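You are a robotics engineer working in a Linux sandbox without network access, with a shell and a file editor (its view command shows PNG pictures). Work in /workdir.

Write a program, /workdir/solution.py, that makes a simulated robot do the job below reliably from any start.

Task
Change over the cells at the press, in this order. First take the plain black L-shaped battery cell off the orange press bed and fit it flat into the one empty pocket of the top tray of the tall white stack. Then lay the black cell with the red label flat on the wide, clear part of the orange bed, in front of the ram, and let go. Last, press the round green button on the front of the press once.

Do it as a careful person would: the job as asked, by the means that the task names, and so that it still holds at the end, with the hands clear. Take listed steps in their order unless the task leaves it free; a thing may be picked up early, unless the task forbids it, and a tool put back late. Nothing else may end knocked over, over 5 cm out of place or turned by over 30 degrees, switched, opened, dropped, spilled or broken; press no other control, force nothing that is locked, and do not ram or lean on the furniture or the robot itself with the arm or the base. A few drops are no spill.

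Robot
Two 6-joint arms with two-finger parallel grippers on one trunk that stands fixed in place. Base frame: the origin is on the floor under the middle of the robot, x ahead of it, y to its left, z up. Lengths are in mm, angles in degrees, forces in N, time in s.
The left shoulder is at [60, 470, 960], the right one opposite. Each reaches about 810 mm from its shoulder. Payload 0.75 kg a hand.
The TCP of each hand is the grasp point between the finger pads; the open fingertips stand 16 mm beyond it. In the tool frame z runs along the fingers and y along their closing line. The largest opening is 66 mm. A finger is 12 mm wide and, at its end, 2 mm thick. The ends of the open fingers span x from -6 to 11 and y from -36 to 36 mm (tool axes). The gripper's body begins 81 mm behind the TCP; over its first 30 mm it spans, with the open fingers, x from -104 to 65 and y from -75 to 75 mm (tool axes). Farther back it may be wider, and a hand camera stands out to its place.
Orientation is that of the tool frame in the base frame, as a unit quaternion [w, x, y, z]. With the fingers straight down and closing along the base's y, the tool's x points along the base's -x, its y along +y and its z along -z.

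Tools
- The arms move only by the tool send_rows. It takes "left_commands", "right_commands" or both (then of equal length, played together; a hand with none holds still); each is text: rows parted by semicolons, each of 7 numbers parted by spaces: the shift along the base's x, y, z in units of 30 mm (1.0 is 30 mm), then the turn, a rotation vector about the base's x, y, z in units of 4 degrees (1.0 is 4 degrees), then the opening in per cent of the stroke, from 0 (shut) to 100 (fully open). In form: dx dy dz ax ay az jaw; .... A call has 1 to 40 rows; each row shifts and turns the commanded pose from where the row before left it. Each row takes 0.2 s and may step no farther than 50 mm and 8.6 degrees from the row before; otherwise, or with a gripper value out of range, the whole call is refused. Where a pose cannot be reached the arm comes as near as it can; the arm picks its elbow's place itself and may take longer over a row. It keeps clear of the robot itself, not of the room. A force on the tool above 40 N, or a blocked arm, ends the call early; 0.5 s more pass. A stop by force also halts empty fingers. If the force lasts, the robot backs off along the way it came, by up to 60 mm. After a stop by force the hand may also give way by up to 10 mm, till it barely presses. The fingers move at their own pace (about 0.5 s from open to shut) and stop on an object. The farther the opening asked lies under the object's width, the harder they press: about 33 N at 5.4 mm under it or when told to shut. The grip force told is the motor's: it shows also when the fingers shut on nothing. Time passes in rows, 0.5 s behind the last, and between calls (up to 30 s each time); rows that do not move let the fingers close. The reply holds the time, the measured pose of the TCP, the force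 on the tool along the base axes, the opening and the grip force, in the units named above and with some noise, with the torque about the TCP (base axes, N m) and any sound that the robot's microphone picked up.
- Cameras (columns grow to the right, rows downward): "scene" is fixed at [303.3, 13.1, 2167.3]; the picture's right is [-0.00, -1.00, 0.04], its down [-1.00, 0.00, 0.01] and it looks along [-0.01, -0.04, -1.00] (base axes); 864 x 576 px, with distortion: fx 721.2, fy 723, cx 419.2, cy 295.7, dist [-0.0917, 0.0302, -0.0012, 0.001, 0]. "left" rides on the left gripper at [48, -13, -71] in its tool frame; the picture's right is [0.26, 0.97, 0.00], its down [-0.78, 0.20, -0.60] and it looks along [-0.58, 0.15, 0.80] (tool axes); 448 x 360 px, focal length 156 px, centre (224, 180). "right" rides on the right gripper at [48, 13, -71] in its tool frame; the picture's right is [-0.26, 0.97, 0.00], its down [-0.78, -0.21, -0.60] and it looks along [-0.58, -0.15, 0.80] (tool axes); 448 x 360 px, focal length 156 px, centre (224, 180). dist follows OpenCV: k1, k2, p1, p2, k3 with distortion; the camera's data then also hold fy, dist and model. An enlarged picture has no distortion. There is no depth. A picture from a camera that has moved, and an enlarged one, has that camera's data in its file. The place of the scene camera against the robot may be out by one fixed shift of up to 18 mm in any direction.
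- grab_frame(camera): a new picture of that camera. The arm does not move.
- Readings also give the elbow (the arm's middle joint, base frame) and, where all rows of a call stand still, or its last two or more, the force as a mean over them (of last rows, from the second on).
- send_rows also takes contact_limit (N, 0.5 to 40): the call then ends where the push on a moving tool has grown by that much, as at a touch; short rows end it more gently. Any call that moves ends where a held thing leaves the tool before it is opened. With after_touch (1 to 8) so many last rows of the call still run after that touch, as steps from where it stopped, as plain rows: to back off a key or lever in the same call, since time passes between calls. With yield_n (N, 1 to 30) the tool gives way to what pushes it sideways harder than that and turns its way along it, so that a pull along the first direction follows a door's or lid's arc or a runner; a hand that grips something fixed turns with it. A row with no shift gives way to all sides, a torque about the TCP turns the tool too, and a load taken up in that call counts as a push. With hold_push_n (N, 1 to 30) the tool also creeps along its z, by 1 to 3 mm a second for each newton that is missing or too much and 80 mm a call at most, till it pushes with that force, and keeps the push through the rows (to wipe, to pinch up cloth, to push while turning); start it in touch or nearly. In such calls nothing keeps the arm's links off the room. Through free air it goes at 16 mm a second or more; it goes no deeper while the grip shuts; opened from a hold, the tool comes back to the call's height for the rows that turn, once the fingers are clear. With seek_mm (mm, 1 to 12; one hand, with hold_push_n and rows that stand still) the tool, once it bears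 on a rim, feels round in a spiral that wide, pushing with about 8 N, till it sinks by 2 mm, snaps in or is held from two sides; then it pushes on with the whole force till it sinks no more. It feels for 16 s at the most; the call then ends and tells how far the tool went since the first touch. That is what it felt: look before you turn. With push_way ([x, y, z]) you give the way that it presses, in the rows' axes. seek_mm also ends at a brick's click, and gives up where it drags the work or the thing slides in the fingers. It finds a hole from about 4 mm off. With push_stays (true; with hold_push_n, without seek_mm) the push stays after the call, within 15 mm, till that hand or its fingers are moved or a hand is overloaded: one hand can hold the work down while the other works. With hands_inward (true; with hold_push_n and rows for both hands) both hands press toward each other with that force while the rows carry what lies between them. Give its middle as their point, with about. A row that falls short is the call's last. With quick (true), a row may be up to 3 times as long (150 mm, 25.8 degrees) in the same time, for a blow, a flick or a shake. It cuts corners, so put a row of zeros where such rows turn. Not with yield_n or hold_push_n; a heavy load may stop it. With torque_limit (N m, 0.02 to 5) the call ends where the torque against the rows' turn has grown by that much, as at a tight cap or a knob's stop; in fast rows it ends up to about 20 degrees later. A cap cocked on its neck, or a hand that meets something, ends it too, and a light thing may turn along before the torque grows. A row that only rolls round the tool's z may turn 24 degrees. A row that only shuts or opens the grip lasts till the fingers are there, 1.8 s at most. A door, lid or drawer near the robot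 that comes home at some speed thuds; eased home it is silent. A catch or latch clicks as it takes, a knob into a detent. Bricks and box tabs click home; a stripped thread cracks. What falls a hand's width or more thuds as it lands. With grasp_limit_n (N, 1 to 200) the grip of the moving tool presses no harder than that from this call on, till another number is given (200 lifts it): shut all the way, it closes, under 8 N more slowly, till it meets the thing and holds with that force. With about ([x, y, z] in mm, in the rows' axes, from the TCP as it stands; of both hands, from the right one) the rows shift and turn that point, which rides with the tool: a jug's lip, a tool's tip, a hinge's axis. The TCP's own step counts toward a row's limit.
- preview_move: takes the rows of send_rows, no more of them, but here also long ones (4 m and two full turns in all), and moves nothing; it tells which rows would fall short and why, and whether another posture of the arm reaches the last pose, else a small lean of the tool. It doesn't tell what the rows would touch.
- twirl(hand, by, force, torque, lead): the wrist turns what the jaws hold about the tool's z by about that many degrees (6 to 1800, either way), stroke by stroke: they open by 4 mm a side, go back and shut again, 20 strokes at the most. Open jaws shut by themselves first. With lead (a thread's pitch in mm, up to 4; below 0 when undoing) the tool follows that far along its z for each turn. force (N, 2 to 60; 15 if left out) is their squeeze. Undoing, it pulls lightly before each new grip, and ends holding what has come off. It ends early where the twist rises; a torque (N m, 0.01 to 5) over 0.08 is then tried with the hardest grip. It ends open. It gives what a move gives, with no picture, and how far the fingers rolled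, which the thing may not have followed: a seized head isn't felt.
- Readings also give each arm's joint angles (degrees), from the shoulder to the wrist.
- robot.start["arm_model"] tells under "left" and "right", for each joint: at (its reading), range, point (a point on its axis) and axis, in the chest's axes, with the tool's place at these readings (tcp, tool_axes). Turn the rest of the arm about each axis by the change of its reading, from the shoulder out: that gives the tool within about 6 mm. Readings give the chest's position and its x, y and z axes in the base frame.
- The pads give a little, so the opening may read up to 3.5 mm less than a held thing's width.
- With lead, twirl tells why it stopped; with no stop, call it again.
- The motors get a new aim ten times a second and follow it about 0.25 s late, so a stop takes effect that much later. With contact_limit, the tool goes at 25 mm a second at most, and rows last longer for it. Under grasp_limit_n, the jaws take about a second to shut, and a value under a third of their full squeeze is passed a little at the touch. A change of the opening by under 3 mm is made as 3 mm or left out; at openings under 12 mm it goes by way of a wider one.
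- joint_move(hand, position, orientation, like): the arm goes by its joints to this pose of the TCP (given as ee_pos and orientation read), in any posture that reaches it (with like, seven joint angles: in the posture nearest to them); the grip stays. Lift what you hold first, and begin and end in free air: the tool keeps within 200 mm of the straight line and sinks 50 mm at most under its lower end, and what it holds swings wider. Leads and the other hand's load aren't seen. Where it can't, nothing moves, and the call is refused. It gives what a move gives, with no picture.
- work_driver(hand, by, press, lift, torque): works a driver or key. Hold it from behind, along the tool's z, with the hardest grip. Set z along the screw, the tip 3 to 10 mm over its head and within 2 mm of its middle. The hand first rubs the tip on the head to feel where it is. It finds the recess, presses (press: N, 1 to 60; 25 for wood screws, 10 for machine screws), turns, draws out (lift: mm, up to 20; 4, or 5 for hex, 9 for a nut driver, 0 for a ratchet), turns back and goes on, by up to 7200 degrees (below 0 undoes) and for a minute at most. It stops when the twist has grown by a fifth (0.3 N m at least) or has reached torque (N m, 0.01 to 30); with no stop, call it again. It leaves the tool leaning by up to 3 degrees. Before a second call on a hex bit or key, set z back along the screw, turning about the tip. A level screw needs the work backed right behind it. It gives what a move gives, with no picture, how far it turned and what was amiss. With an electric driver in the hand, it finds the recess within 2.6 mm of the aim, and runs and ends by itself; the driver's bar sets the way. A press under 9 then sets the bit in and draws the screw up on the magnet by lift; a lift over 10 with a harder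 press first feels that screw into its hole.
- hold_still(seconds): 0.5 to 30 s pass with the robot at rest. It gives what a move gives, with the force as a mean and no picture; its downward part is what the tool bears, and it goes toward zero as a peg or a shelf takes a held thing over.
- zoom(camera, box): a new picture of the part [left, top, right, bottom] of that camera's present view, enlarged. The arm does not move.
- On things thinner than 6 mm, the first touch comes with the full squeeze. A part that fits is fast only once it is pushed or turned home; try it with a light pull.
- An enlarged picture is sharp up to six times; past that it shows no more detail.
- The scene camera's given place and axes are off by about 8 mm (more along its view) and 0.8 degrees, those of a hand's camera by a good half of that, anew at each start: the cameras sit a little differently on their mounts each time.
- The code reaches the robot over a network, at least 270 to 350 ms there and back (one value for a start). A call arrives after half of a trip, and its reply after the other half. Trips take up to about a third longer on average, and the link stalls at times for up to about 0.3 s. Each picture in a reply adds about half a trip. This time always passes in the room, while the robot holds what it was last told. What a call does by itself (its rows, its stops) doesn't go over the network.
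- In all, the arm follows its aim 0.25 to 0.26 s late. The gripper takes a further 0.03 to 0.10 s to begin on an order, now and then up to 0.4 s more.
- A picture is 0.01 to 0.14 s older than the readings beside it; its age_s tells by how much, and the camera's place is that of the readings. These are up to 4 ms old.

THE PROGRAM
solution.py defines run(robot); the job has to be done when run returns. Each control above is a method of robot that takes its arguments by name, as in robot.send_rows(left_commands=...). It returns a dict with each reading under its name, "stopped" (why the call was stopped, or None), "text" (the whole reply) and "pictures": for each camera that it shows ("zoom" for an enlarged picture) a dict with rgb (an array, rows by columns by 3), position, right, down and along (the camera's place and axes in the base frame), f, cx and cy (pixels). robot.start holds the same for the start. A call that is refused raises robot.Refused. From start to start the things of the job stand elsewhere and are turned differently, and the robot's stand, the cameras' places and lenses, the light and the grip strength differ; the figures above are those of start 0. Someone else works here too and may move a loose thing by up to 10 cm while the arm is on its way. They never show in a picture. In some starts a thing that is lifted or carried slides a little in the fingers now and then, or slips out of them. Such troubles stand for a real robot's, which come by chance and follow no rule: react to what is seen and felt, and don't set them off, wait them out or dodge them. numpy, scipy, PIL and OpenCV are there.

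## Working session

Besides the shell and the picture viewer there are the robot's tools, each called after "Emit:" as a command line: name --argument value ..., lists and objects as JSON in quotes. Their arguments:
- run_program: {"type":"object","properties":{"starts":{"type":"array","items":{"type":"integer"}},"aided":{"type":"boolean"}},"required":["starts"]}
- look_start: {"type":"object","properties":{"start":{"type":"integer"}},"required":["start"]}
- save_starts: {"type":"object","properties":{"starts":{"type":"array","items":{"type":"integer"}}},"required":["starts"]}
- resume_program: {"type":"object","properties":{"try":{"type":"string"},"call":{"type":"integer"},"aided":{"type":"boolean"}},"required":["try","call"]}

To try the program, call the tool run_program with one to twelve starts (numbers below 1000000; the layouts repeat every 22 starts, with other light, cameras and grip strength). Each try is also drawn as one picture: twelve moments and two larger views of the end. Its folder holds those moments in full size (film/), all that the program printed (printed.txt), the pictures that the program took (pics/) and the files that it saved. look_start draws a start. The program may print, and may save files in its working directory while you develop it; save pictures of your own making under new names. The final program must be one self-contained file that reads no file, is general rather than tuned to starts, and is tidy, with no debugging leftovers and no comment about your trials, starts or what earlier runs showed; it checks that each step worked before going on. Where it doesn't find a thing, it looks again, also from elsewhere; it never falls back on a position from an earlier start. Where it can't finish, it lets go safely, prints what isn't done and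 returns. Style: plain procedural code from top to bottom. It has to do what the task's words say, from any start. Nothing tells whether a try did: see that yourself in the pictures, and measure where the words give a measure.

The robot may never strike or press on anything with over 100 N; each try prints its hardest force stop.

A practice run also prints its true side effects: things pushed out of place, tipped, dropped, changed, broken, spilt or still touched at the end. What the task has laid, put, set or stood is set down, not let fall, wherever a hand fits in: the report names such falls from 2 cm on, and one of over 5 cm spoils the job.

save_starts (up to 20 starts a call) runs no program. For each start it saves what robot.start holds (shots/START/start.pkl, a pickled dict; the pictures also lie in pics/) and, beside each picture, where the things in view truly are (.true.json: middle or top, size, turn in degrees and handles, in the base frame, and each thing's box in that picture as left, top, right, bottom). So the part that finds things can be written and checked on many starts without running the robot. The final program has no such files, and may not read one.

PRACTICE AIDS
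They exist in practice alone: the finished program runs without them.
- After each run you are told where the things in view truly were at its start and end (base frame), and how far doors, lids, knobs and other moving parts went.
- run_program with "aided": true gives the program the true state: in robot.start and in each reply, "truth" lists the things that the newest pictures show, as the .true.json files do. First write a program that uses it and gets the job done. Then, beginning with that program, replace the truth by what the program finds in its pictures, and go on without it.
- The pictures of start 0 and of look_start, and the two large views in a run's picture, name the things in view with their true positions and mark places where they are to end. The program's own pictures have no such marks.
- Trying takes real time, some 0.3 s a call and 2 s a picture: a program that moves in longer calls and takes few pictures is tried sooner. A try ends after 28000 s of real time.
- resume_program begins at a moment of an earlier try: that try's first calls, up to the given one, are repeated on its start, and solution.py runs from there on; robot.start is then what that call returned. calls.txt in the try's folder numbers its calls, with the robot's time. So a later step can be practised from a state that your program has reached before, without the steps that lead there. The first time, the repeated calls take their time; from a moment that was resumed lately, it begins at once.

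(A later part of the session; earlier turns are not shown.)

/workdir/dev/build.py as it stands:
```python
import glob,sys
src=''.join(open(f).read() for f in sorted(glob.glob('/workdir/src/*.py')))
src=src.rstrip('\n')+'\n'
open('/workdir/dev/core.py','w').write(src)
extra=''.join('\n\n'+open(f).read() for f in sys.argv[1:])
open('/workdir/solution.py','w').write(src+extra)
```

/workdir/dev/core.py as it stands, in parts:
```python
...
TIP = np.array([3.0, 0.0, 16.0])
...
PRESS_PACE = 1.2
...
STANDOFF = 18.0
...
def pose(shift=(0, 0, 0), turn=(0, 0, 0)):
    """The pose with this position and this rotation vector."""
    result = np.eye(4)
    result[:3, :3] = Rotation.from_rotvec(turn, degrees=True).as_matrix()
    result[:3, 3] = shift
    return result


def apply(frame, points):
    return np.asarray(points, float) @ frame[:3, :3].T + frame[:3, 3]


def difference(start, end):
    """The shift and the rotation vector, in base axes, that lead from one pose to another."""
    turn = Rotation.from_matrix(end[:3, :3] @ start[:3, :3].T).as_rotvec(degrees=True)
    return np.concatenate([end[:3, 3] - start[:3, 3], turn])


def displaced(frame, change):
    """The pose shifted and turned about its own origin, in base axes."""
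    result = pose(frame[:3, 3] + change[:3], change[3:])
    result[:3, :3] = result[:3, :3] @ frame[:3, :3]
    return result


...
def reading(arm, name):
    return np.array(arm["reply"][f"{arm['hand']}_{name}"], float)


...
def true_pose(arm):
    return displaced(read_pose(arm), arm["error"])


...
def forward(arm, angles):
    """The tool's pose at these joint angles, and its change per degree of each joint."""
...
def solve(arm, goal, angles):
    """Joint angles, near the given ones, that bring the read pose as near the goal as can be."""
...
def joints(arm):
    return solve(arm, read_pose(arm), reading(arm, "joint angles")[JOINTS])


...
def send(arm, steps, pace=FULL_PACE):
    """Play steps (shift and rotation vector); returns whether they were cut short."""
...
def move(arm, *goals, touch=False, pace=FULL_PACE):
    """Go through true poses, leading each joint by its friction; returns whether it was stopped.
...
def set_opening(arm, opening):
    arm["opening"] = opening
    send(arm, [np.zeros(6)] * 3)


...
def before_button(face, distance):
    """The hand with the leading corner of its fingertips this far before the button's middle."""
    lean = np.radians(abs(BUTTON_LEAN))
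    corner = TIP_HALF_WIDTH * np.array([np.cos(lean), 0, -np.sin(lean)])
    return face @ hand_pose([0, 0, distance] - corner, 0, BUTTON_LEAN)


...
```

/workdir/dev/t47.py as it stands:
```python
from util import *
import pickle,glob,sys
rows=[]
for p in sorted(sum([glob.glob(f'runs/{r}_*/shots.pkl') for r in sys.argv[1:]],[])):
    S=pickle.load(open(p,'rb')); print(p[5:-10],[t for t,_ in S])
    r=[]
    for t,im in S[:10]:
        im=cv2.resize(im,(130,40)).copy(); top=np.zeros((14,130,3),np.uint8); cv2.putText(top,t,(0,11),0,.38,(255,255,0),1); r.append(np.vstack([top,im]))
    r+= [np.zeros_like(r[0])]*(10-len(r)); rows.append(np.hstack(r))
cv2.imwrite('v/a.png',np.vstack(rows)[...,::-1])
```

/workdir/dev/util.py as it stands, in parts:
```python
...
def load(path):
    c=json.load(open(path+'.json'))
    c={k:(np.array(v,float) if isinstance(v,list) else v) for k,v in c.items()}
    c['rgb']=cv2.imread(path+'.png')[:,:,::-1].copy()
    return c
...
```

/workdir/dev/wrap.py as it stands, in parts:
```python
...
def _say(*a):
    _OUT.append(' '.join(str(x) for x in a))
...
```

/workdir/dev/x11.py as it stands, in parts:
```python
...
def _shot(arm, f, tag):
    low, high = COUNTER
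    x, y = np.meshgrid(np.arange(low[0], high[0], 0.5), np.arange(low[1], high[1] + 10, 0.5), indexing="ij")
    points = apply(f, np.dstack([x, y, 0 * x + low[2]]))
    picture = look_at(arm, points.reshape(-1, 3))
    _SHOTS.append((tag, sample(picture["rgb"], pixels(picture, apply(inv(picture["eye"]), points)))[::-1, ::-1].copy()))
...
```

Emit:
run_program --starts '[93,21,47,11]' --aided true

```text
start 93: the program ran to its end; ended at 1142 s after 457 calls; force stops 1, the hardest at 40 N; side effects: none; picture: runs/058_start93/film.png
truly, at the start (base frame, mm): battery cell middle [431.0, 56.0, 877.0], turned -85.0 degrees; top tray middle right pocket top [429.0, 251.0, 860.0], turned -89.0 degrees; red-flagged battery cell middle [391.0, -263.0, 762.0], turned -179.0 degrees; orange press bed top [425.0, 48.0, 875.0], turned -90.0 degrees; green press button middle [368.0, -60.0, 836.0], slid to -0.0 (shut 0.0, open 3.0); cell tabs middle [368.0, 219.0, 863.0], turned to 12.7 degrees (shut 0.0, open 20.0); battery cell middle [330.0, 249.0, 862.0], turned -89.0 degrees; press power switch middle [348.0, -70.0, 789.0], turned to 22.0 degrees (shut -22.0, open 22.0); press ram middle [529.0, 0.0, 931.0], slid to 0.0 (shut 0.0, open 10.0); cell tabs middle [471.0, 29.0, 878.0], turned to 18.0 degrees (shut 0.0, open 20.0); cell tabs middle [364.0, 343.0, 863.0], turned to 17.4 degrees (shut 0.0, open 20.0); cell tray middle [426.0, 313.0, 861.0], turned -89.0 degrees; cell tray middle [426.0, 313.0, 852.0], turned -89.0 degrees; battery cell middle [327.0, 372.0, 862.0], turned -89.0 degrees; cell tray middle [426.0, 313.0, 842.0], turned -89.0 degrees; battery cell middle [528.0, 253.0, 862.0], turned -89.0 degrees
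truly, at the end (base frame, mm): battery cell middle [431.0, 56.0, 877.0], turned -85.0 degrees; top tray middle right pocket top [429.0, 251.0, 860.0], turned -89.0 degrees; red-flagged battery cell middle [391.0, -263.0, 762.0], turned -179.0 degrees; orange press bed top [425.0, 48.0, 875.0], turned -90.0 degrees; green press button middle [368.0, -60.0, 836.0], slid to -0.0 (shut 0.0, open 3.0); battery cell middle [327.0, 372.0, 862.0], turned -89.0 degrees; battery cell middle [426.0, 375.0, 862.0], turned -88.0 degrees; cell tabs middle [364.0, 343.0, 863.0], turned to 17.4 degrees (shut 0.0, open 20.0); cell tabs middle [463.0, 345.0, 863.0], turned to 17.4 degrees (shut 0.0, open 20.0); battery cell middle [525.0, 377.0, 862.0], turned -89.0 degrees; cell tray middle [426.0, 313.0, 861.0], turned -89.0 degrees; cell tray middle [426.0, 313.0, 852.0], turned -89.0 degrees; cell tray middle [426.0, 313.0, 842.0], turned -89.0 degrees; cell tray middle [426.0, 313.0, 833.0], turned -89.0 degrees; cell tray middle [426.0, 313.0, 823.0], turned -89.0 degrees; digital caliper middle [393.0, -390.0, 763.0], turned -167.0 degrees
truly, parts that move: green press button slides from 0 (shut) to 3 (open) mm: -0 at the start, -0 to -0 on the way, -0 at the end; cell tabs turns from 0 (shut) to 20 (open) degrees: 12.7 at the start, 12.7 to 12.7 on the way, 12.7 at the end; press power switch turns from -22 (shut) to 22 (open) degrees: 22 at the start, 22 to 22 on the way, 22 at the end; press ram slides from 0 (shut) to 10 (open) mm: 0 at the start, 0 to 10 on the way, 0 at the end; cell tabs turns from 0 (shut) to 20 (open) degrees: 18 at the start, 18 to 18 on the way, 18 at the end; cell tabs turns from 0 (shut) to 20 (open) degrees: 17.4 at the start, 17.4 to 17.4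 on the way, 17.4 at the end; cell tabs turns from 0 (shut) to 20 (open) degrees: 17.4 at the start, 17.4 to 17.4 on the way, 17.4 at the end; cell tabs turns from 0 (shut) to 20 (open) degrees: -0 at the start, -0 to -0 on the way, -0 at the end
Not done: the green button, as it was not found or the press did not answer to it.

start 21: the program ran to its end; ended at 1146 s after 458 calls; force stops 0; side effects: none; picture: runs/058_start21/film.png
truly, at the start (base frame, mm): battery cell middle [431.0, 41.0, 877.0], turned -159.0 degrees; top tray middle right pocket top [429.0, 251.0, 860.0], turned -89.0 degrees; red-flagged battery cell middle [390.0, -290.0, 762.0], turned -90.0 degrees; orange press bed top [425.0, 48.0, 875.0], turned -90.0 degrees; green press button middle [368.0, -60.0, 836.0], slid to -0.0 (shut 0.0, open 3.0); battery cell middle [330.0, 249.0, 862.0], turned -89.0 degrees; cell tabs middle [368.0, 219.0, 863.0], turned to 12.7 degrees (shut 0.0, open 20.0); cell tabs middle [416.0, -5.0, 878.0], turned to 18.0 degrees (shut 0.0, open 20.0); press power switch middle [348.0, -70.0, 789.0], turned to 22.0 degrees (shut -22.0, open 22.0); press ram middle [529.0, 0.0, 931.0], slid to 0.0 (shut 0.0, open 10.0); cell tabs middle [364.0, 343.0, 863.0], turned to 17.4 degrees (shut 0.0, open 20.0); battery cell middle [327.0, 373.0, 862.0], turned -88.0 degrees; cell tray middle [426.0, 313.0, 861.0], turned -89.0 degrees; cell tray middle [426.0, 313.0, 852.0], turned -89.0 degrees; cell tray middle [426.0, 313.0, 842.0], turned -89.0 degrees; cell tray middle [426.0, 313.0, 833.0], turned -89.0 degrees
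truly, at the end (base frame, mm): battery cell middle [431.0, 41.0, 877.0], turned -159.0 degrees; top tray middle right pocket top [429.0, 251.0, 860.0], turned -89.0 degrees; red-flagged battery cell middle [390.0, -290.0, 762.0], turned -90.0 degrees; orange press bed top [425.0, 48.0, 875.0], turned -90.0 degrees; green press button middle [368.0, -60.0, 836.0], slid to -0.0 (shut 0.0, open 3.0); battery cell middle [327.0, 373.0, 862.0], turned -88.0 degrees; battery cell middle [425.0, 375.0, 862.0], turned -88.0 degrees; cell tabs middle [364.0, 343.0, 863.0], turned to 17.4 degrees (shut 0.0, open 20.0); cell tabs middle [463.0, 345.0, 863.0], turned to 17.4 degrees (shut 0.0, open 20.0); cell tray middle [426.0, 313.0, 861.0], turned -89.0 degrees; digital caliper middle [393.0, -389.0, 763.0], turned -167.0 degrees; battery cell middle [524.0, 377.0, 862.0], turned -89.0 degrees; cell tray middle [426.0, 313.0, 852.0], turned -89.0 degrees; cell tray middle [426.0, 313.0, 842.0], turned -89.0 degrees; caliper thumb wheel middle [439.0, -384.0, 766.0], turned to 38.2 degrees (shut 0.0, open 360.0); cell tray middle [426.0, 313.0, 833.0], turned -89.0 degrees
truly, parts that move: green press button slides from 0 (shut) to 3 (open) mm: -0 at the start, -0 to -0 on the way, -0 at the end; cell tabs turns from 0 (shut) to 20 (open) degrees: 12.7 at the start, 12.7 to 12.7 on the way, 12.7 at the end; cell tabs turns from 0 (shut) to 20 (open) degrees: 18 at the start, 18 to 18 on the way, 18 at the end; press power switch turns from -22 (shut) to 22 (open) degrees: 22 at the start, 22 to 22 on the way, 22 at the end; press ram slides from 0 (shut) to 10 (open) mm: 0 at the start, 0 to 10 on the way, 0 at the end; cell tabs turns from 0 (shut) to 20 (open) degrees: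 17.4 at the start, 17.4 to 17.4 on the way, 17.4 at the end; cell tabs turns from 0 (shut) to 20 (open) degrees: 17.4 at the start, 17.4 to 17.4 on the way, 17.4 at the end; caliper thumb wheel turns from 0 (shut) to 360 (open) degrees: 38.2 at the start, 38.2 to 38.2 on the way, 38.2 at the end
Not done: the green button, as it was not found or the press did not answer to it.

start 47: the program ran to its end; ended at 1142 s after 461 calls; force stops 0; side effects: none; picture: runs/058_start47/film.png
truly, at the start (base frame, mm): battery cell middle [422.0, 44.0, 877.0], turned -15.0 degrees; top tray middle right pocket top [429.0, 251.0, 860.0], turned -89.0 degrees; red-flagged battery cell middle [390.0, -290.0, 762.0], turned -90.0 degrees; orange press bed top [425.0, 48.0, 875.0], turned -90.0 degrees; green press button middle [368.0, -60.0, 836.0], slid to -0.0 (shut 0.0, open 3.0); battery cell middle [330.0, 249.0, 862.0], turned -89.0 degrees; cell tabs middle [368.0, 219.0, 863.0], turned to 12.7 degrees (shut 0.0, open 20.0); press ram middle [529.0, 0.0, 931.0], slid to 0.0 (shut 0.0, open 10.0); press power switch middle [348.0, -70.0, 789.0], turned to 22.0 degrees (shut -22.0, open 22.0); cell tabs middle [461.0, 72.0, 878.0], turned to 18.0 degrees (shut 0.0, open 20.0); cell tabs middle [427.0, -321.0, 762.0], turned to -0.0 degrees (shut 0.0, open 20.0); caliper thumb wheel middle [439.0, -384.0, 766.0], turned to 38.2 degrees (shut 0.0, open 360.0); digital caliper middle [393.0, -390.0, 763.0], turned -167.0 degrees; cell tabs middle [364.0, 343.0, 863.0], turned to 17.4 degrees (shut 0.0, open 20.0); caliper slider middle [483.0, -386.0, 769.0], slid to 4.0 (shut 0.0, open 190.0); cell tray middle [426.0, 313.0, 861.0], turned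 -89.0 degrees
truly, at the end (base frame, mm): battery cell middle [425.0, 74.0, 877.0], turned -12.0 degrees; top tray middle right pocket top [429.0, 251.0, 860.0], turned -89.0 degrees; red-flagged battery cell middle [390.0, -290.0, 762.0], turned -90.0 degrees; orange press bed top [425.0, 48.0, 875.0], turned -90.0 degrees; green press button middle [368.0, -60.0, 836.0], slid to -0.0 (shut 0.0, open 3.0); battery cell middle [327.0, 372.0, 862.0], turned -89.0 degrees; battery cell middle [426.0, 375.0, 862.0], turned -88.0 degrees; cell tabs middle [364.0, 343.0, 863.0], turned to 17.4 degrees (shut 0.0, open 20.0); cell tabs middle [463.0, 345.0, 863.0], turned to 17.4 degrees (shut 0.0, open 20.0); battery cell middle [525.0, 377.0, 862.0], turned -89.0 degrees; cell tray middle [426.0, 313.0, 861.0], turned -89.0 degrees; cell tray middle [426.0, 313.0, 852.0], turned -89.0 degrees; cell tray middle [426.0, 313.0, 842.0], turned -89.0 degrees; digital caliper middle [393.0, -390.0, 763.0], turned -167.0 degrees; cell tray middle [426.0, 313.0, 833.0], turned -89.0 degrees; cell tray middle [426.0, 313.0, 823.0], turned -89.0 degrees
truly, parts that move: green press button slides from 0 (shut) to 3 (open) mm: -0 at the start, -0 to -0 on the way, -0 at the end; cell tabs turns from 0 (shut) to 20 (open) degrees: 12.7 at the start, 12.7 to 12.7 on the way, 12.7 at the end; press ram slides from 0 (shut) to 10 (open) mm: 0 at the start, 0 to 9.7 on the way, 0 at the end; press power switch turns from -22 (shut) to 22 (open) degrees: 22 at the start, 22 to 22 on the way, 22 at the end; cell tabs turns from 0 (shut) to 20 (open) degrees: 18 at the start, 18 to 18 on the way, 18 at the end; cell tabs turns from 0 (shut) to 20 (open) degrees: -0 at the start,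 -0 to -0 on the way, -0 at the end; caliper thumb wheel turns from 0 (shut) to 360 (open) degrees: 38.2 at the start, 38.2 to 38.2 on the way, 38.2 at the end; cell tabs turns from 0 (shut) to 20 (open) degrees: 17.4 at the start, 17.4 to 17.4 on the way, 17.4 at the end
Not done: the green button, as it was not found or the press did not answer to it.

start 11: the program ran to its end; ended at 1163 s after 464 calls; force stops 0; side effects: none; picture: runs/058_start11/film.png
truly, at the start (base frame, mm): battery cell middle [415.0, 53.0, 877.0], turned -115.0 degrees; red-flagged battery cell middle [390.0, -290.0, 762.0], turned -90.0 degrees; orange press bed top [425.0, 48.0, 875.0], turned -90.0 degrees; green press button middle [368.0, -60.0, 836.0], slid to -0.0 (shut 0.0, open 3.0); cell tabs middle [436.0, 9.0, 878.0], turned to 18.0 degrees (shut 0.0, open 20.0); cell tabs middle [368.0, 219.0, 863.0], turned to 12.7 degrees (shut 0.0, open 20.0); battery cell middle [330.0, 249.0, 862.0], turned -89.0 degrees; press ram middle [529.0, 0.0, 931.0], slid to 0.0 (shut 0.0, open 10.0); press power switch middle [348.0, -70.0, 789.0], turned to 22.0 degrees (shut -22.0, open 22.0); battery cell middle [528.0, 253.0, 862.0], turned -89.0 degrees; cell tray middle [426.0, 313.0, 861.0], turned -89.0 degrees; cell tray middle [426.0, 313.0, 852.0], turned -89.0 degrees; cell tabs middle [364.0, 343.0, 863.0], turned to 17.4 degrees (shut 0.0, open 20.0); cell tray middle [426.0, 313.0, 842.0], turned -89.0 degrees; cell tray middle [426.0, 313.0, 833.0], turned -89.0 degrees; cell tray middle [426.0, 313.0, 823.0], turned -89.0 degrees
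truly, at the end (base frame, mm): battery cell middle [415.0, 53.0, 877.0], turned -115.0 degrees; top tray middle right pocket top [429.0, 251.0, 860.0], turned -89.0 degrees; red-flagged battery cell middle [390.0, -290.0, 762.0], turned -90.0 degrees; orange press bed top [425.0, 48.0, 875.0], turned -90.0 degrees; green press button middle [368.0, -60.0, 836.0], slid to -0.0 (shut 0.0, open 3.0); battery cell middle [327.0, 372.0, 862.0], turned -89.0 degrees; battery cell middle [426.0, 375.0, 862.0], turned -88.0 degrees; cell tabs middle [364.0, 343.0, 863.0], turned to 17.4 degrees (shut 0.0, open 20.0); cell tabs middle [463.0, 345.0, 863.0], turned to 17.4 degrees (shut 0.0, open 20.0); battery cell middle [525.0, 377.0, 862.0], turned -89.0 degrees; cell tray middle [426.0, 313.0, 861.0], turned -89.0 degrees; cell tray middle [426.0, 313.0, 852.0], turned -89.0 degrees; cell tray middle [426.0, 313.0, 842.0], turned -89.0 degrees; cell tray middle [426.0, 313.0, 833.0], turned -89.0 degrees; cell tray middle [426.0, 313.0, 823.0], turned -89.0 degrees; cell tabs middle [562.0, 347.0, 863.0], turned to 17.4 degrees (shut 0.0, open 20.0)
truly, parts that move: green press button slides from 0 (shut) to 3 (open) mm: -0 at the start, -0 to -0 on the way, -0 at the end; cell tabs turns from 0 (shut) to 20 (open) degrees: 18 at the start, 18 to 18 on the way, 18 at the end; cell tabs turns from 0 (shut) to 20 (open) degrees: 12.7 at the start, 12.7 to 12.7 on the way, 12.7 at the end; press ram slides from 0 (shut) to 10 (open) mm: 0 at the start, 0 to 9.4 on the way, 0 at the end; press power switch turns from -22 (shut) to 22 (open) degrees: 22 at the start, 22 to 22 on the way, 22 at the end; cell tabs turns from 0 (shut) to 20 (open) degrees: 17.4 at the start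, 17.4 to 17.4 on the way, 17.4 at the end; cell tabs turns from 0 (shut) to 20 (open) degrees: 17.4 at the start, 17.4 to 17.4 on the way, 17.4 at the end; cell tabs turns from 0 (shut) to 20 (open) degrees: 17.4 at the start, 17.4 to 17.4 on the way, 17.4 at the end
Not done: the green button, as it was not found or the press did not answer to it.
```

```bash
cd /workdir; python3 dev/t47.py 058
```

```text
058_start11 ['A -0 d0 s0', 'B -0 d0 s0', 'C -0 d7 s0', 'D -0 d1 s0', 'E -0 d0 s0']
058_start21 ['A -0 d0 s0', 'B -0 d1 s0', 'C -0 d0 s0', 'D -0 d0 s0', 'E -2 d0 s0']
058_start47 ['A -1 d2 s0', 'B -1 d7 s0', 'C -0 d10 s0', 'D -2 d10 s0', 'E -0 d3 s0']
058_start93 ['A -0 d0 s0', 'B -0 d0 s1', 'C -0 d3 s0', 'D -0 d0 s0', 'E -1 d0 s0']
```

View /workdir/v/a.png

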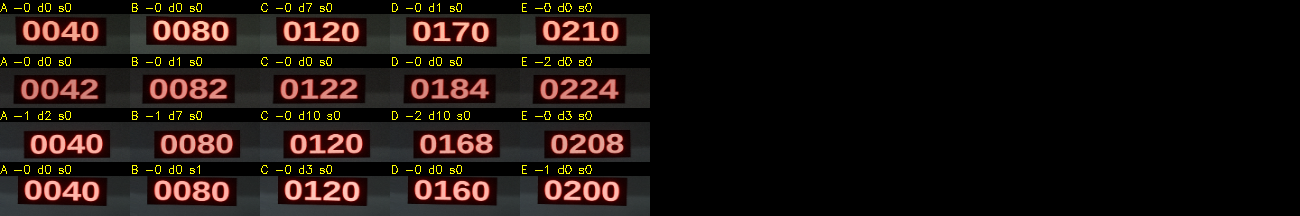

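```bash
cd /workdir; python3 - <<'EOF'
import sys; sys.path.insert(0,'dev')
import numpy as np, pickle
np.set_printoptions(precision=2,suppress=True,linewidth=150)
G={}; exec(open('dev/core.py').read(),G)
start,log=pickle.load(open('runs/058_start93/log.pkl','rb'))
class R: pass
r=R(); r.start=start
arm=G['make_arm'](r,'right',[])
a=np.array([73.4,36.9,100.9,-77.6,59.0,131.1])
f,J=G['forward'](arm,a)
tip=G['apply'](f,G['TIP'])
Jt=J[:3]+np.radians(np.cross(J[3:].T,tip-f[:3,3])).T
dq=np.linalg.solve(J,[-24,0,0,0,0,0]); print('dq',dq); print('tip per degree\n',Jt); print('contribution\n',Jt*dq)
print('wrist fixed',np.linalg.solve(Jt[:,:3],[-24,0,0]))
EOF
head -7 dev/x11.py > dev/x13.py; cat >> dev/x13.py <<'EOF'
_VARIANTS = [('S', 6), ('W', 6), ('P', 6), ('S', 2), ('W', 2), ('P', 2)]
def transfer(*a): return True
def _release(arm, shift, kind, pace):
    angles = joints(arm) + arm["lead"]
    rates = forward(arm, angles)[1]
    swing = np.linalg.solve(rates, np.r_[shift, 0, 0, 0])
    if kind == 'W': swing = np.r_[shift @ shift / (shift @ rates[:3, 0]) * 0.6, np.zeros(5)]
    if kind == 'P': swing = np.r_[np.linalg.solve(rates[:3, :3], shift), np.zeros(3)]
    aims = [forward(arm, angles + p * swing)[0] for p in np.linspace(0, 1, int(norm(shift) / pace) + 1)]
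    send(arm, [difference(*pair) for pair in zip(aims, aims[1:])])
    arm["lead"], arm["command"] = angles + swing - joints(arm), aims[-1]
_old_face_button = face_button
def face_button(arm, face):
    face = _old_face_button(arm, face)
    rng = np.random.default_rng(int(face[1, 3] * 1000) % 1000)
    set_opening(arm, 0)
    for v, pace in _VARIANTS:
        silent = double = late = 0
        for k in range(40):
            f = face @ pose([*rng.uniform(-3, 3, 2), rng.uniform(-1.5, 1.5)])
            move(arm, before_button(f, 35), before_button(f, STANDOFF))
            arm['sounds'] = ''
            move(arm, before_button(f, -6), touch=True, pace=PRESS_PACE)
            silent += 'click' not in arm['sounds']; double += arm['sounds'].count('click') > 1
            arm['sounds'] = ''
            _release(arm, (STANDOFF + 6) * f[:3, 2], v, pace)
            late += 'click' in arm['sounds']
        move(arm, before_button(face, STANDOFF))
        _shot(arm, face, '%s%g -%d d%d +%d' % (v, pace, silent, double, late))
    _pk.dump(_SHOTS, open('shots.pkl', 'wb'))
    return None
EOF
python3 dev/build.py dev/wrap.py dev/x13.py
```

```text
dq [ 3.07 -0.86  1.84  1.44  1.8   1.63]
tip per degree
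 [[-7.04 -0.65 -1.66 -1.35  1.14  0.01]
 [ 5.36 -2.17 -5.58 -2.02 -2.92  0.05]
 [ 0.   -8.28 -4.31 -2.1   2.09  0.01]]
contribution
 [[-21.63   0.56  -3.06  -1.94   2.06   0.01]
 [ 16.47   1.87 -10.26  -2.89  -5.27   0.08]
 [  0.     7.14  -7.92  -3.02   3.78   0.01]]
wrist fixed [ 2.78 -1.74  3.34]
```

Emit:
run_program --starts '[21,47,11]' --aided true

```text
start 21: the program ran to its end; ended at 2600 s after 753 calls; force stops 3, the hardest at 54 N; side effects: none; picture: runs/059_start21/film.png
truly, at the start (base frame, mm): battery cell middle [431.0, 41.0, 877.0], turned -159.0 degrees; top tray middle right pocket top [429.0, 251.0, 860.0], turned -89.0 degrees; red-flagged battery cell middle [390.0, -290.0, 762.0], turned -90.0 degrees; orange press bed top [425.0, 48.0, 875.0], turned -90.0 degrees; green press button middle [368.0, -60.0, 836.0], slid to -0.0 (shut 0.0, open 3.0); battery cell middle [330.0, 249.0, 862.0], turned -89.0 degrees; cell tabs middle [368.0, 219.0, 863.0], turned to 12.7 degrees (shut 0.0, open 20.0); cell tabs middle [416.0, -5.0, 878.0], turned to 18.0 degrees (shut 0.0, open 20.0); press power switch middle [348.0, -70.0, 789.0], turned to 22.0 degrees (shut -22.0, open 22.0); press ram middle [529.0, 0.0, 931.0], slid to 0.0 (shut 0.0, open 10.0); cell tabs middle [364.0, 343.0, 863.0], turned to 17.4 degrees (shut 0.0, open 20.0); battery cell middle [327.0, 373.0, 862.0], turned -88.0 degrees; cell tray middle [426.0, 313.0, 861.0], turned -89.0 degrees; cell tray middle [426.0, 313.0, 852.0], turned -89.0 degrees; cell tray middle [426.0, 313.0, 842.0], turned -89.0 degrees; cell tray middle [426.0, 313.0, 833.0], turned -89.0 degrees
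truly, at the end (base frame, mm): battery cell middle [431.0, 41.0, 877.0], turned -159.0 degrees; top tray middle right pocket top [429.0, 251.0, 860.0], turned -89.0 degrees; red-flagged battery cell middle [390.0, -290.0, 762.0], turned -90.0 degrees; orange press bed top [425.0, 48.0, 875.0], turned -90.0 degrees; green press button middle [368.0, -60.0, 836.0], slid to -0.0 (shut 0.0, open 3.0); battery cell middle [327.0, 373.0, 862.0], turned -88.0 degrees; battery cell middle [425.0, 375.0, 862.0], turned -88.0 degrees; cell tabs middle [364.0, 343.0, 863.0], turned to 17.4 degrees (shut 0.0, open 20.0); cell tabs middle [463.0, 345.0, 863.0], turned to 17.4 degrees (shut 0.0, open 20.0); cell tray middle [426.0, 313.0, 861.0], turned -89.0 degrees; digital caliper middle [393.0, -389.0, 763.0], turned -167.0 degrees; battery cell middle [524.0, 377.0, 862.0], turned -89.0 degrees; cell tray middle [426.0, 313.0, 852.0], turned -89.0 degrees; cell tray middle [426.0, 313.0, 842.0], turned -89.0 degrees; caliper thumb wheel middle [439.0, -384.0, 766.0], turned to 38.2 degrees (shut 0.0, open 360.0); cell tray middle [426.0, 313.0, 833.0], turned -89.0 degrees
truly, parts that move: green press button slides from 0 (shut) to 3 (open) mm: -0 at the start, -0 to 3 on the way, -0 at the end; cell tabs turns from 0 (shut) to 20 (open) degrees: 12.7 at the start, 12.7 to 12.7 on the way, 12.7 at the end; cell tabs turns from 0 (shut) to 20 (open) degrees: 18 at the start, 18 to 18 on the way, 18 at the end; press power switch turns from -22 (shut) to 22 (open) degrees: 22 at the start, 22 to 22 on the way, 22 at the end; press ram slides from 0 (shut) to 10 (open) mm: 0 at the start, 0 to 10 on the way, 0 at the end; cell tabs turns from 0 (shut) to 20 (open) degrees: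 17.4 at the start, 17.4 to 17.4 on the way, 17.4 at the end; cell tabs turns from 0 (shut) to 20 (open) degrees: 17.4 at the start, 17.4 to 17.4 on the way, 17.4 at the end; caliper thumb wheel turns from 0 (shut) to 360 (open) degrees: 38.2 at the start, 38.2 to 38.2 on the way, 38.2 at the end
Not done: the green button, as it was not found or the press did not answer to it.

start 47: the program ran to its end; ended at 2547 s after 756 calls; force stops 0; side effects: none; picture: runs/059_start47/film.png
truly, at the start (base frame, mm): battery cell middle [422.0, 44.0, 877.0], turned -15.0 degrees; top tray middle right pocket top [429.0, 251.0, 860.0], turned -89.0 degrees; red-flagged battery cell middle [390.0, -290.0, 762.0], turned -90.0 degrees; orange press bed top [425.0, 48.0, 875.0], turned -90.0 degrees; green press button middle [368.0, -60.0, 836.0], slid to -0.0 (shut 0.0, open 3.0); battery cell middle [330.0, 249.0, 862.0], turned -89.0 degrees; cell tabs middle [368.0, 219.0, 863.0], turned to 12.7 degrees (shut 0.0, open 20.0); press ram middle [529.0, 0.0, 931.0], slid to 0.0 (shut 0.0, open 10.0); press power switch middle [348.0, -70.0, 789.0], turned to 22.0 degrees (shut -22.0, open 22.0); cell tabs middle [461.0, 72.0, 878.0], turned to 18.0 degrees (shut 0.0, open 20.0); cell tabs middle [427.0, -321.0, 762.0], turned to -0.0 degrees (shut 0.0, open 20.0); caliper thumb wheel middle [439.0, -384.0, 766.0], turned to 38.2 degrees (shut 0.0, open 360.0); digital caliper middle [393.0, -390.0, 763.0], turned -167.0 degrees; cell tabs middle [364.0, 343.0, 863.0], turned to 17.4 degrees (shut 0.0, open 20.0); caliper slider middle [483.0, -386.0, 769.0], slid to 4.0 (shut 0.0, open 190.0); cell tray middle [426.0, 313.0, 861.0], turned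 -89.0 degrees
truly, at the end (base frame, mm): battery cell middle [422.0, 44.0, 877.0], turned -15.0 degrees; top tray middle right pocket top [429.0, 251.0, 860.0], turned -89.0 degrees; red-flagged battery cell middle [390.0, -290.0, 762.0], turned -90.0 degrees; orange press bed top [425.0, 48.0, 875.0], turned -90.0 degrees; green press button middle [368.0, -60.0, 836.0], slid to -0.0 (shut 0.0, open 3.0); battery cell middle [327.0, 372.0, 862.0], turned -89.0 degrees; battery cell middle [426.0, 375.0, 862.0], turned -88.0 degrees; cell tabs middle [364.0, 343.0, 863.0], turned to 17.4 degrees (shut 0.0, open 20.0); cell tabs middle [463.0, 345.0, 863.0], turned to 17.4 degrees (shut 0.0, open 20.0); battery cell middle [525.0, 377.0, 862.0], turned -89.0 degrees; cell tray middle [426.0, 313.0, 861.0], turned -89.0 degrees; cell tray middle [426.0, 313.0, 852.0], turned -89.0 degrees; cell tray middle [426.0, 313.0, 842.0], turned -89.0 degrees; digital caliper middle [393.0, -390.0, 763.0], turned -167.0 degrees; cell tray middle [426.0, 313.0, 833.0], turned -89.0 degrees; cell tray middle [426.0, 313.0, 823.0], turned -89.0 degrees
truly, parts that move: green press button slides from 0 (shut) to 3 (open) mm: -0 at the start, -0 to 3 on the way, -0 at the end; cell tabs turns from 0 (shut) to 20 (open) degrees: 12.7 at the start, 12.7 to 12.7 on the way, 12.7 at the end; press ram slides from 0 (shut) to 10 (open) mm: 0 at the start, 0 to 10 on the way, 0 at the end; press power switch turns from -22 (shut) to 22 (open) degrees: 22 at the start, 22 to 22 on the way, 22 at the end; cell tabs turns from 0 (shut) to 20 (open) degrees: 18 at the start, 18 to 18 on the way, 18 at the end; cell tabs turns from 0 (shut) to 20 (open) degrees: -0 at the start, -0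 to -0 on the way, -0 at the end; caliper thumb wheel turns from 0 (shut) to 360 (open) degrees: 38.2 at the start, 38.2 to 38.2 on the way, 38.2 at the end; cell tabs turns from 0 (shut) to 20 (open) degrees: 17.4 at the start, 17.4 to 17.4 on the way, 17.4 at the end
Not done: the green button, as it was not found or the press did not answer to it.

start 11: the program ran to its end; ended at 2578 s after 759 calls; force stops 0; side effects: none; picture: runs/059_start11/film.png
truly, at the start (base frame, mm): battery cell middle [415.0, 53.0, 877.0], turned -115.0 degrees; red-flagged battery cell middle [390.0, -290.0, 762.0], turned -90.0 degrees; orange press bed top [425.0, 48.0, 875.0], turned -90.0 degrees; green press button middle [368.0, -60.0, 836.0], slid to -0.0 (shut 0.0, open 3.0); cell tabs middle [436.0, 9.0, 878.0], turned to 18.0 degrees (shut 0.0, open 20.0); cell tabs middle [368.0, 219.0, 863.0], turned to 12.7 degrees (shut 0.0, open 20.0); battery cell middle [330.0, 249.0, 862.0], turned -89.0 degrees; press ram middle [529.0, 0.0, 931.0], slid to 0.0 (shut 0.0, open 10.0); press power switch middle [348.0, -70.0, 789.0], turned to 22.0 degrees (shut -22.0, open 22.0); battery cell middle [528.0, 253.0, 862.0], turned -89.0 degrees; cell tray middle [426.0, 313.0, 861.0], turned -89.0 degrees; cell tray middle [426.0, 313.0, 852.0], turned -89.0 degrees; cell tabs middle [364.0, 343.0, 863.0], turned to 17.4 degrees (shut 0.0, open 20.0); cell tray middle [426.0, 313.0, 842.0], turned -89.0 degrees; cell tray middle [426.0, 313.0, 833.0], turned -89.0 degrees; cell tray middle [426.0, 313.0, 823.0], turned -89.0 degrees
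truly, at the end (base frame, mm): battery cell middle [415.0, 53.0, 877.0], turned -115.0 degrees; top tray middle right pocket top [429.0, 251.0, 860.0], turned -89.0 degrees; red-flagged battery cell middle [390.0, -290.0, 762.0], turned -90.0 degrees; orange press bed top [425.0, 48.0, 875.0], turned -90.0 degrees; green press button middle [368.0, -60.0, 836.0], slid to -0.0 (shut 0.0, open 3.0); battery cell middle [327.0, 372.0, 862.0], turned -89.0 degrees; battery cell middle [426.0, 375.0, 862.0], turned -88.0 degrees; cell tabs middle [364.0, 343.0, 863.0], turned to 17.4 degrees (shut 0.0, open 20.0); cell tabs middle [463.0, 345.0, 863.0], turned to 17.4 degrees (shut 0.0, open 20.0); battery cell middle [525.0, 377.0, 862.0], turned -89.0 degrees; cell tray middle [426.0, 313.0, 861.0], turned -89.0 degrees; cell tray middle [426.0, 313.0, 852.0], turned -89.0 degrees; cell tray middle [426.0, 313.0, 842.0], turned -89.0 degrees; cell tray middle [426.0, 313.0, 833.0], turned -89.0 degrees; cell tray middle [426.0, 313.0, 823.0], turned -89.0 degrees; cell tray middle [426.0, 313.0, 814.0], turned -89.0 degrees
truly, parts that move: green press button slides from 0 (shut) to 3 (open) mm: -0 at the start, -0 to 3 on the way, -0 at the end; cell tabs turns from 0 (shut) to 20 (open) degrees: 18 at the start, 18 to 18 on the way, 18 at the end; cell tabs turns from 0 (shut) to 20 (open) degrees: 12.7 at the start, 12.7 to 12.7 on the way, 12.7 at the end; press ram slides from 0 (shut) to 10 (open) mm: 0 at the start, 0 to 10 on the way, 0 at the end; press power switch turns from -22 (shut) to 22 (open) degrees: 22 at the start, 22 to 22 on the way, 22 at the end; cell tabs turns from 0 (shut) to 20 (open) degrees: 17.4 at the start, 17.4 to 17.4 on the way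, 17.4 at the end; cell tabs turns from 0 (shut) to 20 (open) degrees: 17.4 at the start, 17.4 to 17.4 on the way, 17.4 at the end; cell tabs turns from 0 (shut) to 20 (open) degrees: 17.4 at the start, 17.4 to 17.4 on the way, 17.4 at the end
Not done: the green button, as it was not found or the press did not answer to it.
```

```bash
cd /workdir; python3 dev/t47.py 059
```

```text
059_start11 ['S6 -0 d2 +0', 'W6 -0 d1 +40', 'P6 -0 d0 +16', 'S2 -0 d0 +4', 'W2 -0 d3 +31', 'P2 -0 d2 +24']
059_start21 ['S6 -0 d1 +1', 'W6 -0 d1 +37', 'P6 -0 d2 +15', 'S2 -0 d2 +0', 'W2 -2 d3 +19', 'P2 -0 d2 +3']
059_start47 ['S6 -0 d0 +2', 'W6 -0 d0 +40', 'P6 -0 d0 +13', 'S2 -0 d3 +2', 'W2 -0 d0 +31', 'P2 -0 d2 +9']
```

View /workdir/v/a.png

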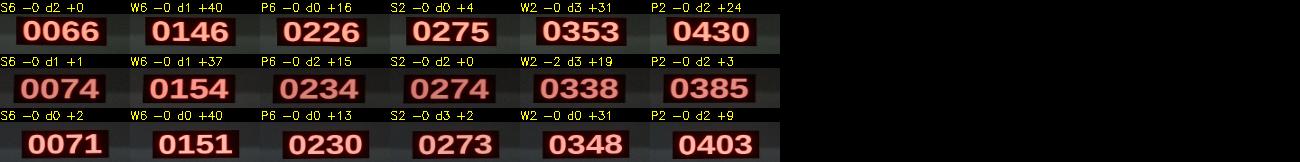

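```bash
cd /workdir; head -7 dev/x11.py > dev/x14.py; cat >> dev/x14.py <<'EOF'
_VARIANTS = [(1.2, 5, 6), (1.2, 5, 2), (3, 5, 3), (1.2, 3.5, 3)]
def transfer(*a): return True
def _poke(arm, shift, pace):
    angles = joints(arm) + arm["lead"]
    frame, rates = forward(arm, angles)
    sweep = rates[:3] + np.radians(np.cross(rates[3:].T, frame[:3, :3] @ TIP)).T
    angles[[0, 3, 4]] += np.linalg.solve(sweep[:, [0, 3, 4]], shift)
    change = difference(frame, forward(arm, angles)[0])
    stopped = send(arm, [change], pace)
    arm["lead"], arm["command"] = angles - joints(arm), displaced(arm["command"], change)
def _gap(arm, f, d): return apply(before_button(f, d), TIP) - apply(true_pose(arm), TIP)
_old_face_button = face_button
def face_button(arm, face):
    face = _old_face_button(arm, face)
    rng = np.random.default_rng(int(face[1, 3] * 1000) % 1000)
    set_opening(arm, 0)
    for pin, depth, pout in _VARIANTS:
        silent = double = late = 0
        for k in range(20):
            f = face @ pose([*rng.uniform(-3, 3, 2), rng.uniform(-1.5, 1.5)])
            move(arm, before_button(f, 28), before_button(f, STANDOFF))
            arm['sounds'] = ''
            _poke(arm, _gap(arm, f, 7), 3); a = _gap(arm, f, 7)
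            _poke(arm, _gap(arm, f, -depth), pin); b = _gap(arm, f, -depth); F = reading(arm, 'contact_force')
            silent += 'click' not in arm['sounds']; double += arm['sounds'].count('click') > 1
            arm['sounds'] = ''
            _poke(arm, (10 + depth) * f[:3, 2], pout)
            _say('POKE', a, b, F, _gap(arm, f, 10))
            late += 'click' in arm['sounds']
        move(arm, before_button(face, STANDOFF))
        _shot(arm, face, '%g/%g/%g -%d d%d +%d' % (pin, depth, pout, silent, double, late))
    _pk.dump(_SHOTS, open('shots.pkl', 'wb'))
    return None
EOF
python3 dev/build.py dev/wrap.py dev/x14.py
```

```text
(no output)
```

Emit:
run_program --starts '[21,47,11]' --aided true

```text
start 21: the program ran to its end; ended at 778 s after 353 calls; force stops 0; side effects: none; picture: runs/060_start21/film.png
truly, at the start (base frame, mm): battery cell middle [431.0, 41.0, 877.0], turned -159.0 degrees; top tray middle right pocket top [429.0, 251.0, 860.0], turned -89.0 degrees; red-flagged battery cell middle [390.0, -290.0, 762.0], turned -90.0 degrees; orange press bed top [425.0, 48.0, 875.0], turned -90.0 degrees; green press button middle [368.0, -60.0, 836.0], slid to -0.0 (shut 0.0, open 3.0); battery cell middle [330.0, 249.0, 862.0], turned -89.0 degrees; cell tabs middle [368.0, 219.0, 863.0], turned to 12.7 degrees (shut 0.0, open 20.0); cell tabs middle [416.0, -5.0, 878.0], turned to 18.0 degrees (shut 0.0, open 20.0); press power switch middle [348.0, -70.0, 789.0], turned to 22.0 degrees (shut -22.0, open 22.0); press ram middle [529.0, 0.0, 931.0], slid to 0.0 (shut 0.0, open 10.0); cell tabs middle [364.0, 343.0, 863.0], turned to 17.4 degrees (shut 0.0, open 20.0); battery cell middle [327.0, 373.0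, 862.0], turned -88.0 degrees; cell tray middle [426.0, 313.0, 861.0], turned -89.0 degrees; cell tray middle [426.0, 313.0, 852.0], turned -89.0 degrees; cell tray middle [426.0, 313.0, 842.0], turned -89.0 degrees; cell tray middle [426.0, 313.0, 833.0], turned -89.0 degrees
truly, at the end (base frame, mm): battery cell middle [415.0, 67.0, 877.0], turned -160.0 degrees; top tray middle right pocket top [429.0, 251.0, 860.0], turned -89.0 degrees; red-flagged battery cell middle [390.0, -290.0, 762.0], turned -90.0 degrees; orange press bed top [425.0, 48.0, 875.0], turned -90.0 degrees; green press button middle [368.0, -60.0, 836.0], slid to -0.0 (shut 0.0, open 3.0); battery cell middle [327.0, 373.0, 862.0], turned -88.0 degrees; battery cell middle [425.0, 375.0, 862.0], turned -88.0 degrees; cell tabs middle [364.0, 343.0, 863.0], turned to 17.4 degrees (shut 0.0, open 20.0); cell tabs middle [463.0, 345.0, 863.0], turned to 17.4 degrees (shut 0.0, open 20.0); digital caliper middle [393.0, -389.0, 763.0], turned -167.0 degrees; cell tray middle [426.0, 313.0, 861.0], turned -89.0 degrees; battery cell middle [524.0, 377.0, 862.0], turned -89.0 degrees; cell tray middle [426.0, 313.0, 852.0], turned -89.0 degrees; caliper thumb wheel middle [439.0, -384.0, 766.0], turned to 38.2 degrees (shut 0.0, open 360.0); cell tray middle [426.0, 313.0, 842.0], turned -89.0 degrees; cell tray middle [426.0, 313.0, 833.0], turned -89.0 degrees
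truly, parts that move: green press button slides from 0 (shut) to 3 (open) mm: -0 at the start, -0 to 3 on the way, -0 at the end; cell tabs turns from 0 (shut) to 20 (open) degrees: 12.7 at the start, 12.7 to 12.7 on the way, 12.7 at the end; cell tabs turns from 0 (shut) to 20 (open) degrees: 18 at the start, 18 to 18 on the way, 18 at the end; press power switch turns from -22 (shut) to 22 (open) degrees: 22 at the start, 22 to 22 on the way, 22 at the end; press ram slides from 0 (shut) to 10 (open) mm: 0 at the start, 0 to 10 on the way, 0 at the end; cell tabs turns from 0 (shut) to 20 (open) degrees: 17.4 at the start, 17.4 to 17.4 on the way, 17.4 at the end; cell tabs turns from 0 (shut) to 20 (open) degrees: 17.4 at the start, 17.4 to 17.4 on the way, 17.4 at the end; caliper thumb wheel turns from 0 (shut) to 360 (open) degrees: 38.2 at the start, 38.2 to 38.2 on the way, 38.2 at the end
Not done: the green button, as it was not found or the press did not answer to it.

start 47: the program ran to its end; ended at 768 s after 354 calls; force stops 0; side effects: none; picture: runs/060_start47/film.png
truly, at the start (base frame, mm): battery cell middle [422.0, 44.0, 877.0], turned -15.0 degrees; top tray middle right pocket top [429.0, 251.0, 860.0], turned -89.0 degrees; red-flagged battery cell middle [390.0, -290.0, 762.0], turned -90.0 degrees; orange press bed top [425.0, 48.0, 875.0], turned -90.0 degrees; green press button middle [368.0, -60.0, 836.0], slid to -0.0 (shut 0.0, open 3.0); battery cell middle [330.0, 249.0, 862.0], turned -89.0 degrees; cell tabs middle [368.0, 219.0, 863.0], turned to 12.7 degrees (shut 0.0, open 20.0); press ram middle [529.0, 0.0, 931.0], slid to 0.0 (shut 0.0, open 10.0); press power switch middle [348.0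, -70.0, 789.0], turned to 22.0 degrees (shut -22.0, open 22.0); cell tabs middle [461.0, 72.0, 878.0], turned to 18.0 degrees (shut 0.0, open 20.0); cell tabs middle [427.0, -321.0, 762.0], turned to -0.0 degrees (shut 0.0, open 20.0); caliper thumb wheel middle [439.0, -384.0, 766.0], turned to 38.2 degrees (shut 0.0, open 360.0); digital caliper middle [393.0, -390.0, 763.0], turned -167.0 degrees; cell tabs middle [364.0, 343.0, 863.0], turned to 17.4 degrees (shut 0.0, open 20.0); caliper slider middle [483.0, -386.0, 769.0], slid to 4.0 (shut 0.0, open 190.0); cell tray middle [426.0, 313.0, 861.0], turned -89.0 degrees
truly, at the end (base frame, mm): battery cell middle [422.0, 44.0, 877.0], turned -15.0 degrees; top tray middle right pocket top [429.0, 251.0, 860.0], turned -89.0 degrees; red-flagged battery cell middle [390.0, -290.0, 762.0], turned -90.0 degrees; orange press bed top [425.0, 48.0, 875.0], turned -90.0 degrees; green press button middle [368.0, -60.0, 836.0], slid to -0.0 (shut 0.0, open 3.0); battery cell middle [327.0, 372.0, 862.0], turned -89.0 degrees; battery cell middle [426.0, 375.0, 862.0], turned -88.0 degrees; cell tabs middle [364.0, 343.0, 863.0], turned to 17.4 degrees (shut 0.0, open 20.0); cell tabs middle [463.0, 345.0, 863.0], turned to 17.4 degrees (shut 0.0, open 20.0); battery cell middle [525.0, 377.0, 862.0], turned -89.0 degrees; cell tray middle [426.0, 313.0, 861.0], turned -89.0 degrees; cell tray middle [426.0, 313.0, 852.0], turned -89.0 degrees; cell tray middle [426.0, 313.0, 842.0], turned -89.0 degrees; digital caliper middle [393.0, -390.0, 763.0], turned -167.0 degrees; cell tray middle [426.0, 313.0, 833.0], turned -89.0 degrees; cell tray middle [426.0, 313.0, 823.0], turned -89.0 degrees
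truly, parts that move: green press button slides from 0 (shut) to 3 (open) mm: -0 at the start, -0 to 3 on the way, -0 at the end; cell tabs turns from 0 (shut) to 20 (open) degrees: 12.7 at the start, 12.7 to 12.7 on the way, 12.7 at the end; press ram slides from 0 (shut) to 10 (open) mm: 0 at the start, 0 to 10 on the way, 0 at the end; press power switch turns from -22 (shut) to 22 (open) degrees: 22 at the start, 22 to 22 on the way, 22 at the end; cell tabs turns from 0 (shut) to 20 (open) degrees: 18 at the start, 18 to 18 on the way, 18 at the end; cell tabs turns from 0 (shut) to 20 (open) degrees: -0 at the start, -0 to -0 on the way, -0 at the end; caliper thumb wheel turns from 0 (shut) to 360 (open) degrees: 38.2 at the start, 38.2 to 38.2 on the way, 38.2 at the end; cell tabs turns from 0 (shut) to 20 (open) degrees: 17.4 at the start, 17.4 to 17.4 on the way, 17.4 at the end
Not done: the green button, as it was not found or the press did not answer to it.

start 11: the program ran to its end; ended at 785 s after 359 calls; force stops 1, the hardest at 40 N; side effects: none; picture: runs/060_start11/film.png
truly, at the start (base frame, mm): battery cell middle [415.0, 53.0, 877.0], turned -115.0 degrees; red-flagged battery cell middle [390.0, -290.0, 762.0], turned -90.0 degrees; orange press bed top [425.0, 48.0, 875.0], turned -90.0 degrees; green press button middle [368.0, -60.0, 836.0], slid to -0.0 (shut 0.0, open 3.0); cell tabs middle [436.0, 9.0, 878.0], turned to 18.0 degrees (shut 0.0, open 20.0); cell tabs middle [368.0, 219.0, 863.0], turned to 12.7 degrees (shut 0.0, open 20.0); battery cell middle [330.0, 249.0, 862.0], turned -89.0 degrees; press ram middle [529.0, 0.0, 931.0], slid to 0.0 (shut 0.0, open 10.0); press power switch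 middle [348.0, -70.0, 789.0], turned to 22.0 degrees (shut -22.0, open 22.0); battery cell middle [528.0, 253.0, 862.0], turned -89.0 degrees; cell tray middle [426.0, 313.0, 861.0], turned -89.0 degrees; cell tray middle [426.0, 313.0, 852.0], turned -89.0 degrees; cell tabs middle [364.0, 343.0, 863.0], turned to 17.4 degrees (shut 0.0, open 20.0); cell tray middle [426.0, 313.0, 842.0], turned -89.0 degrees; cell tray middle [426.0, 313.0, 833.0], turned -89.0 degrees; cell tray middle [426.0, 313.0, 823.0], turned -89.0 degrees
truly, at the end (base frame, mm): battery cell middle [415.0, 53.0, 877.0], turned -115.0 degrees; top tray middle right pocket top [429.0, 251.0, 860.0], turned -89.0 degrees; red-flagged battery cell middle [390.0, -290.0, 762.0], turned -90.0 degrees; orange press bed top [425.0, 48.0, 875.0], turned -90.0 degrees; green press button middle [368.0, -60.0, 836.0], slid to -0.0 (shut 0.0, open 3.0); battery cell middle [327.0, 372.0, 862.0], turned -89.0 degrees; battery cell middle [426.0, 375.0, 862.0], turned -88.0 degrees; cell tabs middle [364.0, 343.0, 863.0], turned to 17.4 degrees (shut 0.0, open 20.0); cell tabs middle [463.0, 345.0, 863.0], turned to 17.4 degrees (shut 0.0, open 20.0); battery cell middle [525.0, 377.0, 862.0], turned -89.0 degrees; cell tray middle [426.0, 313.0, 861.0], turned -89.0 degrees; cell tray middle [426.0, 313.0, 852.0], turned -89.0 degrees; cell tray middle [426.0, 313.0, 842.0], turned -89.0 degrees; cell tray middle [426.0, 313.0, 833.0], turned -89.0 degrees; cell tray middle [426.0, 313.0, 823.0], turned -89.0 degrees; cell tabs middle [562.0, 347.0, 863.0], turned to 17.4 degrees (shut 0.0, open 20.0)
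truly, parts that move: green press button slides from 0 (shut) to 3 (open) mm: -0 at the start, -0 to 3 on the way, -0 at the end; cell tabs turns from 0 (shut) to 20 (open) degrees: 18 at the start, 18 to 18 on the way, 18 at the end; cell tabs turns from 0 (shut) to 20 (open) degrees: 12.7 at the start, 12.7 to 12.7 on the way, 12.7 at the end; press ram slides from 0 (shut) to 10 (open) mm: 0 at the start, 0 to 10 on the way, 0 at the end; press power switch turns from -22 (shut) to 22 (open) degrees: 22 at the start, 22 to 22 on the way, 22 at the end; cell tabs turns from 0 (shut) to 20 (open) degrees: 17.4 at the start, 17.4 to 17.4 on the way, 17.4 at the end; cell tabs turns from 0 (shut) to 20 (open) degrees: 17.4 at the start, 17.4 to 17.4 on the way, 17.4 at the end; cell tabs turns from 0 (shut) to 20 (open) degrees: 17.4 at the start, 17.4 to 17.4 on the way, 17.4 at the end
Not done: the green button, as it was not found or the press did not answer to it.
```

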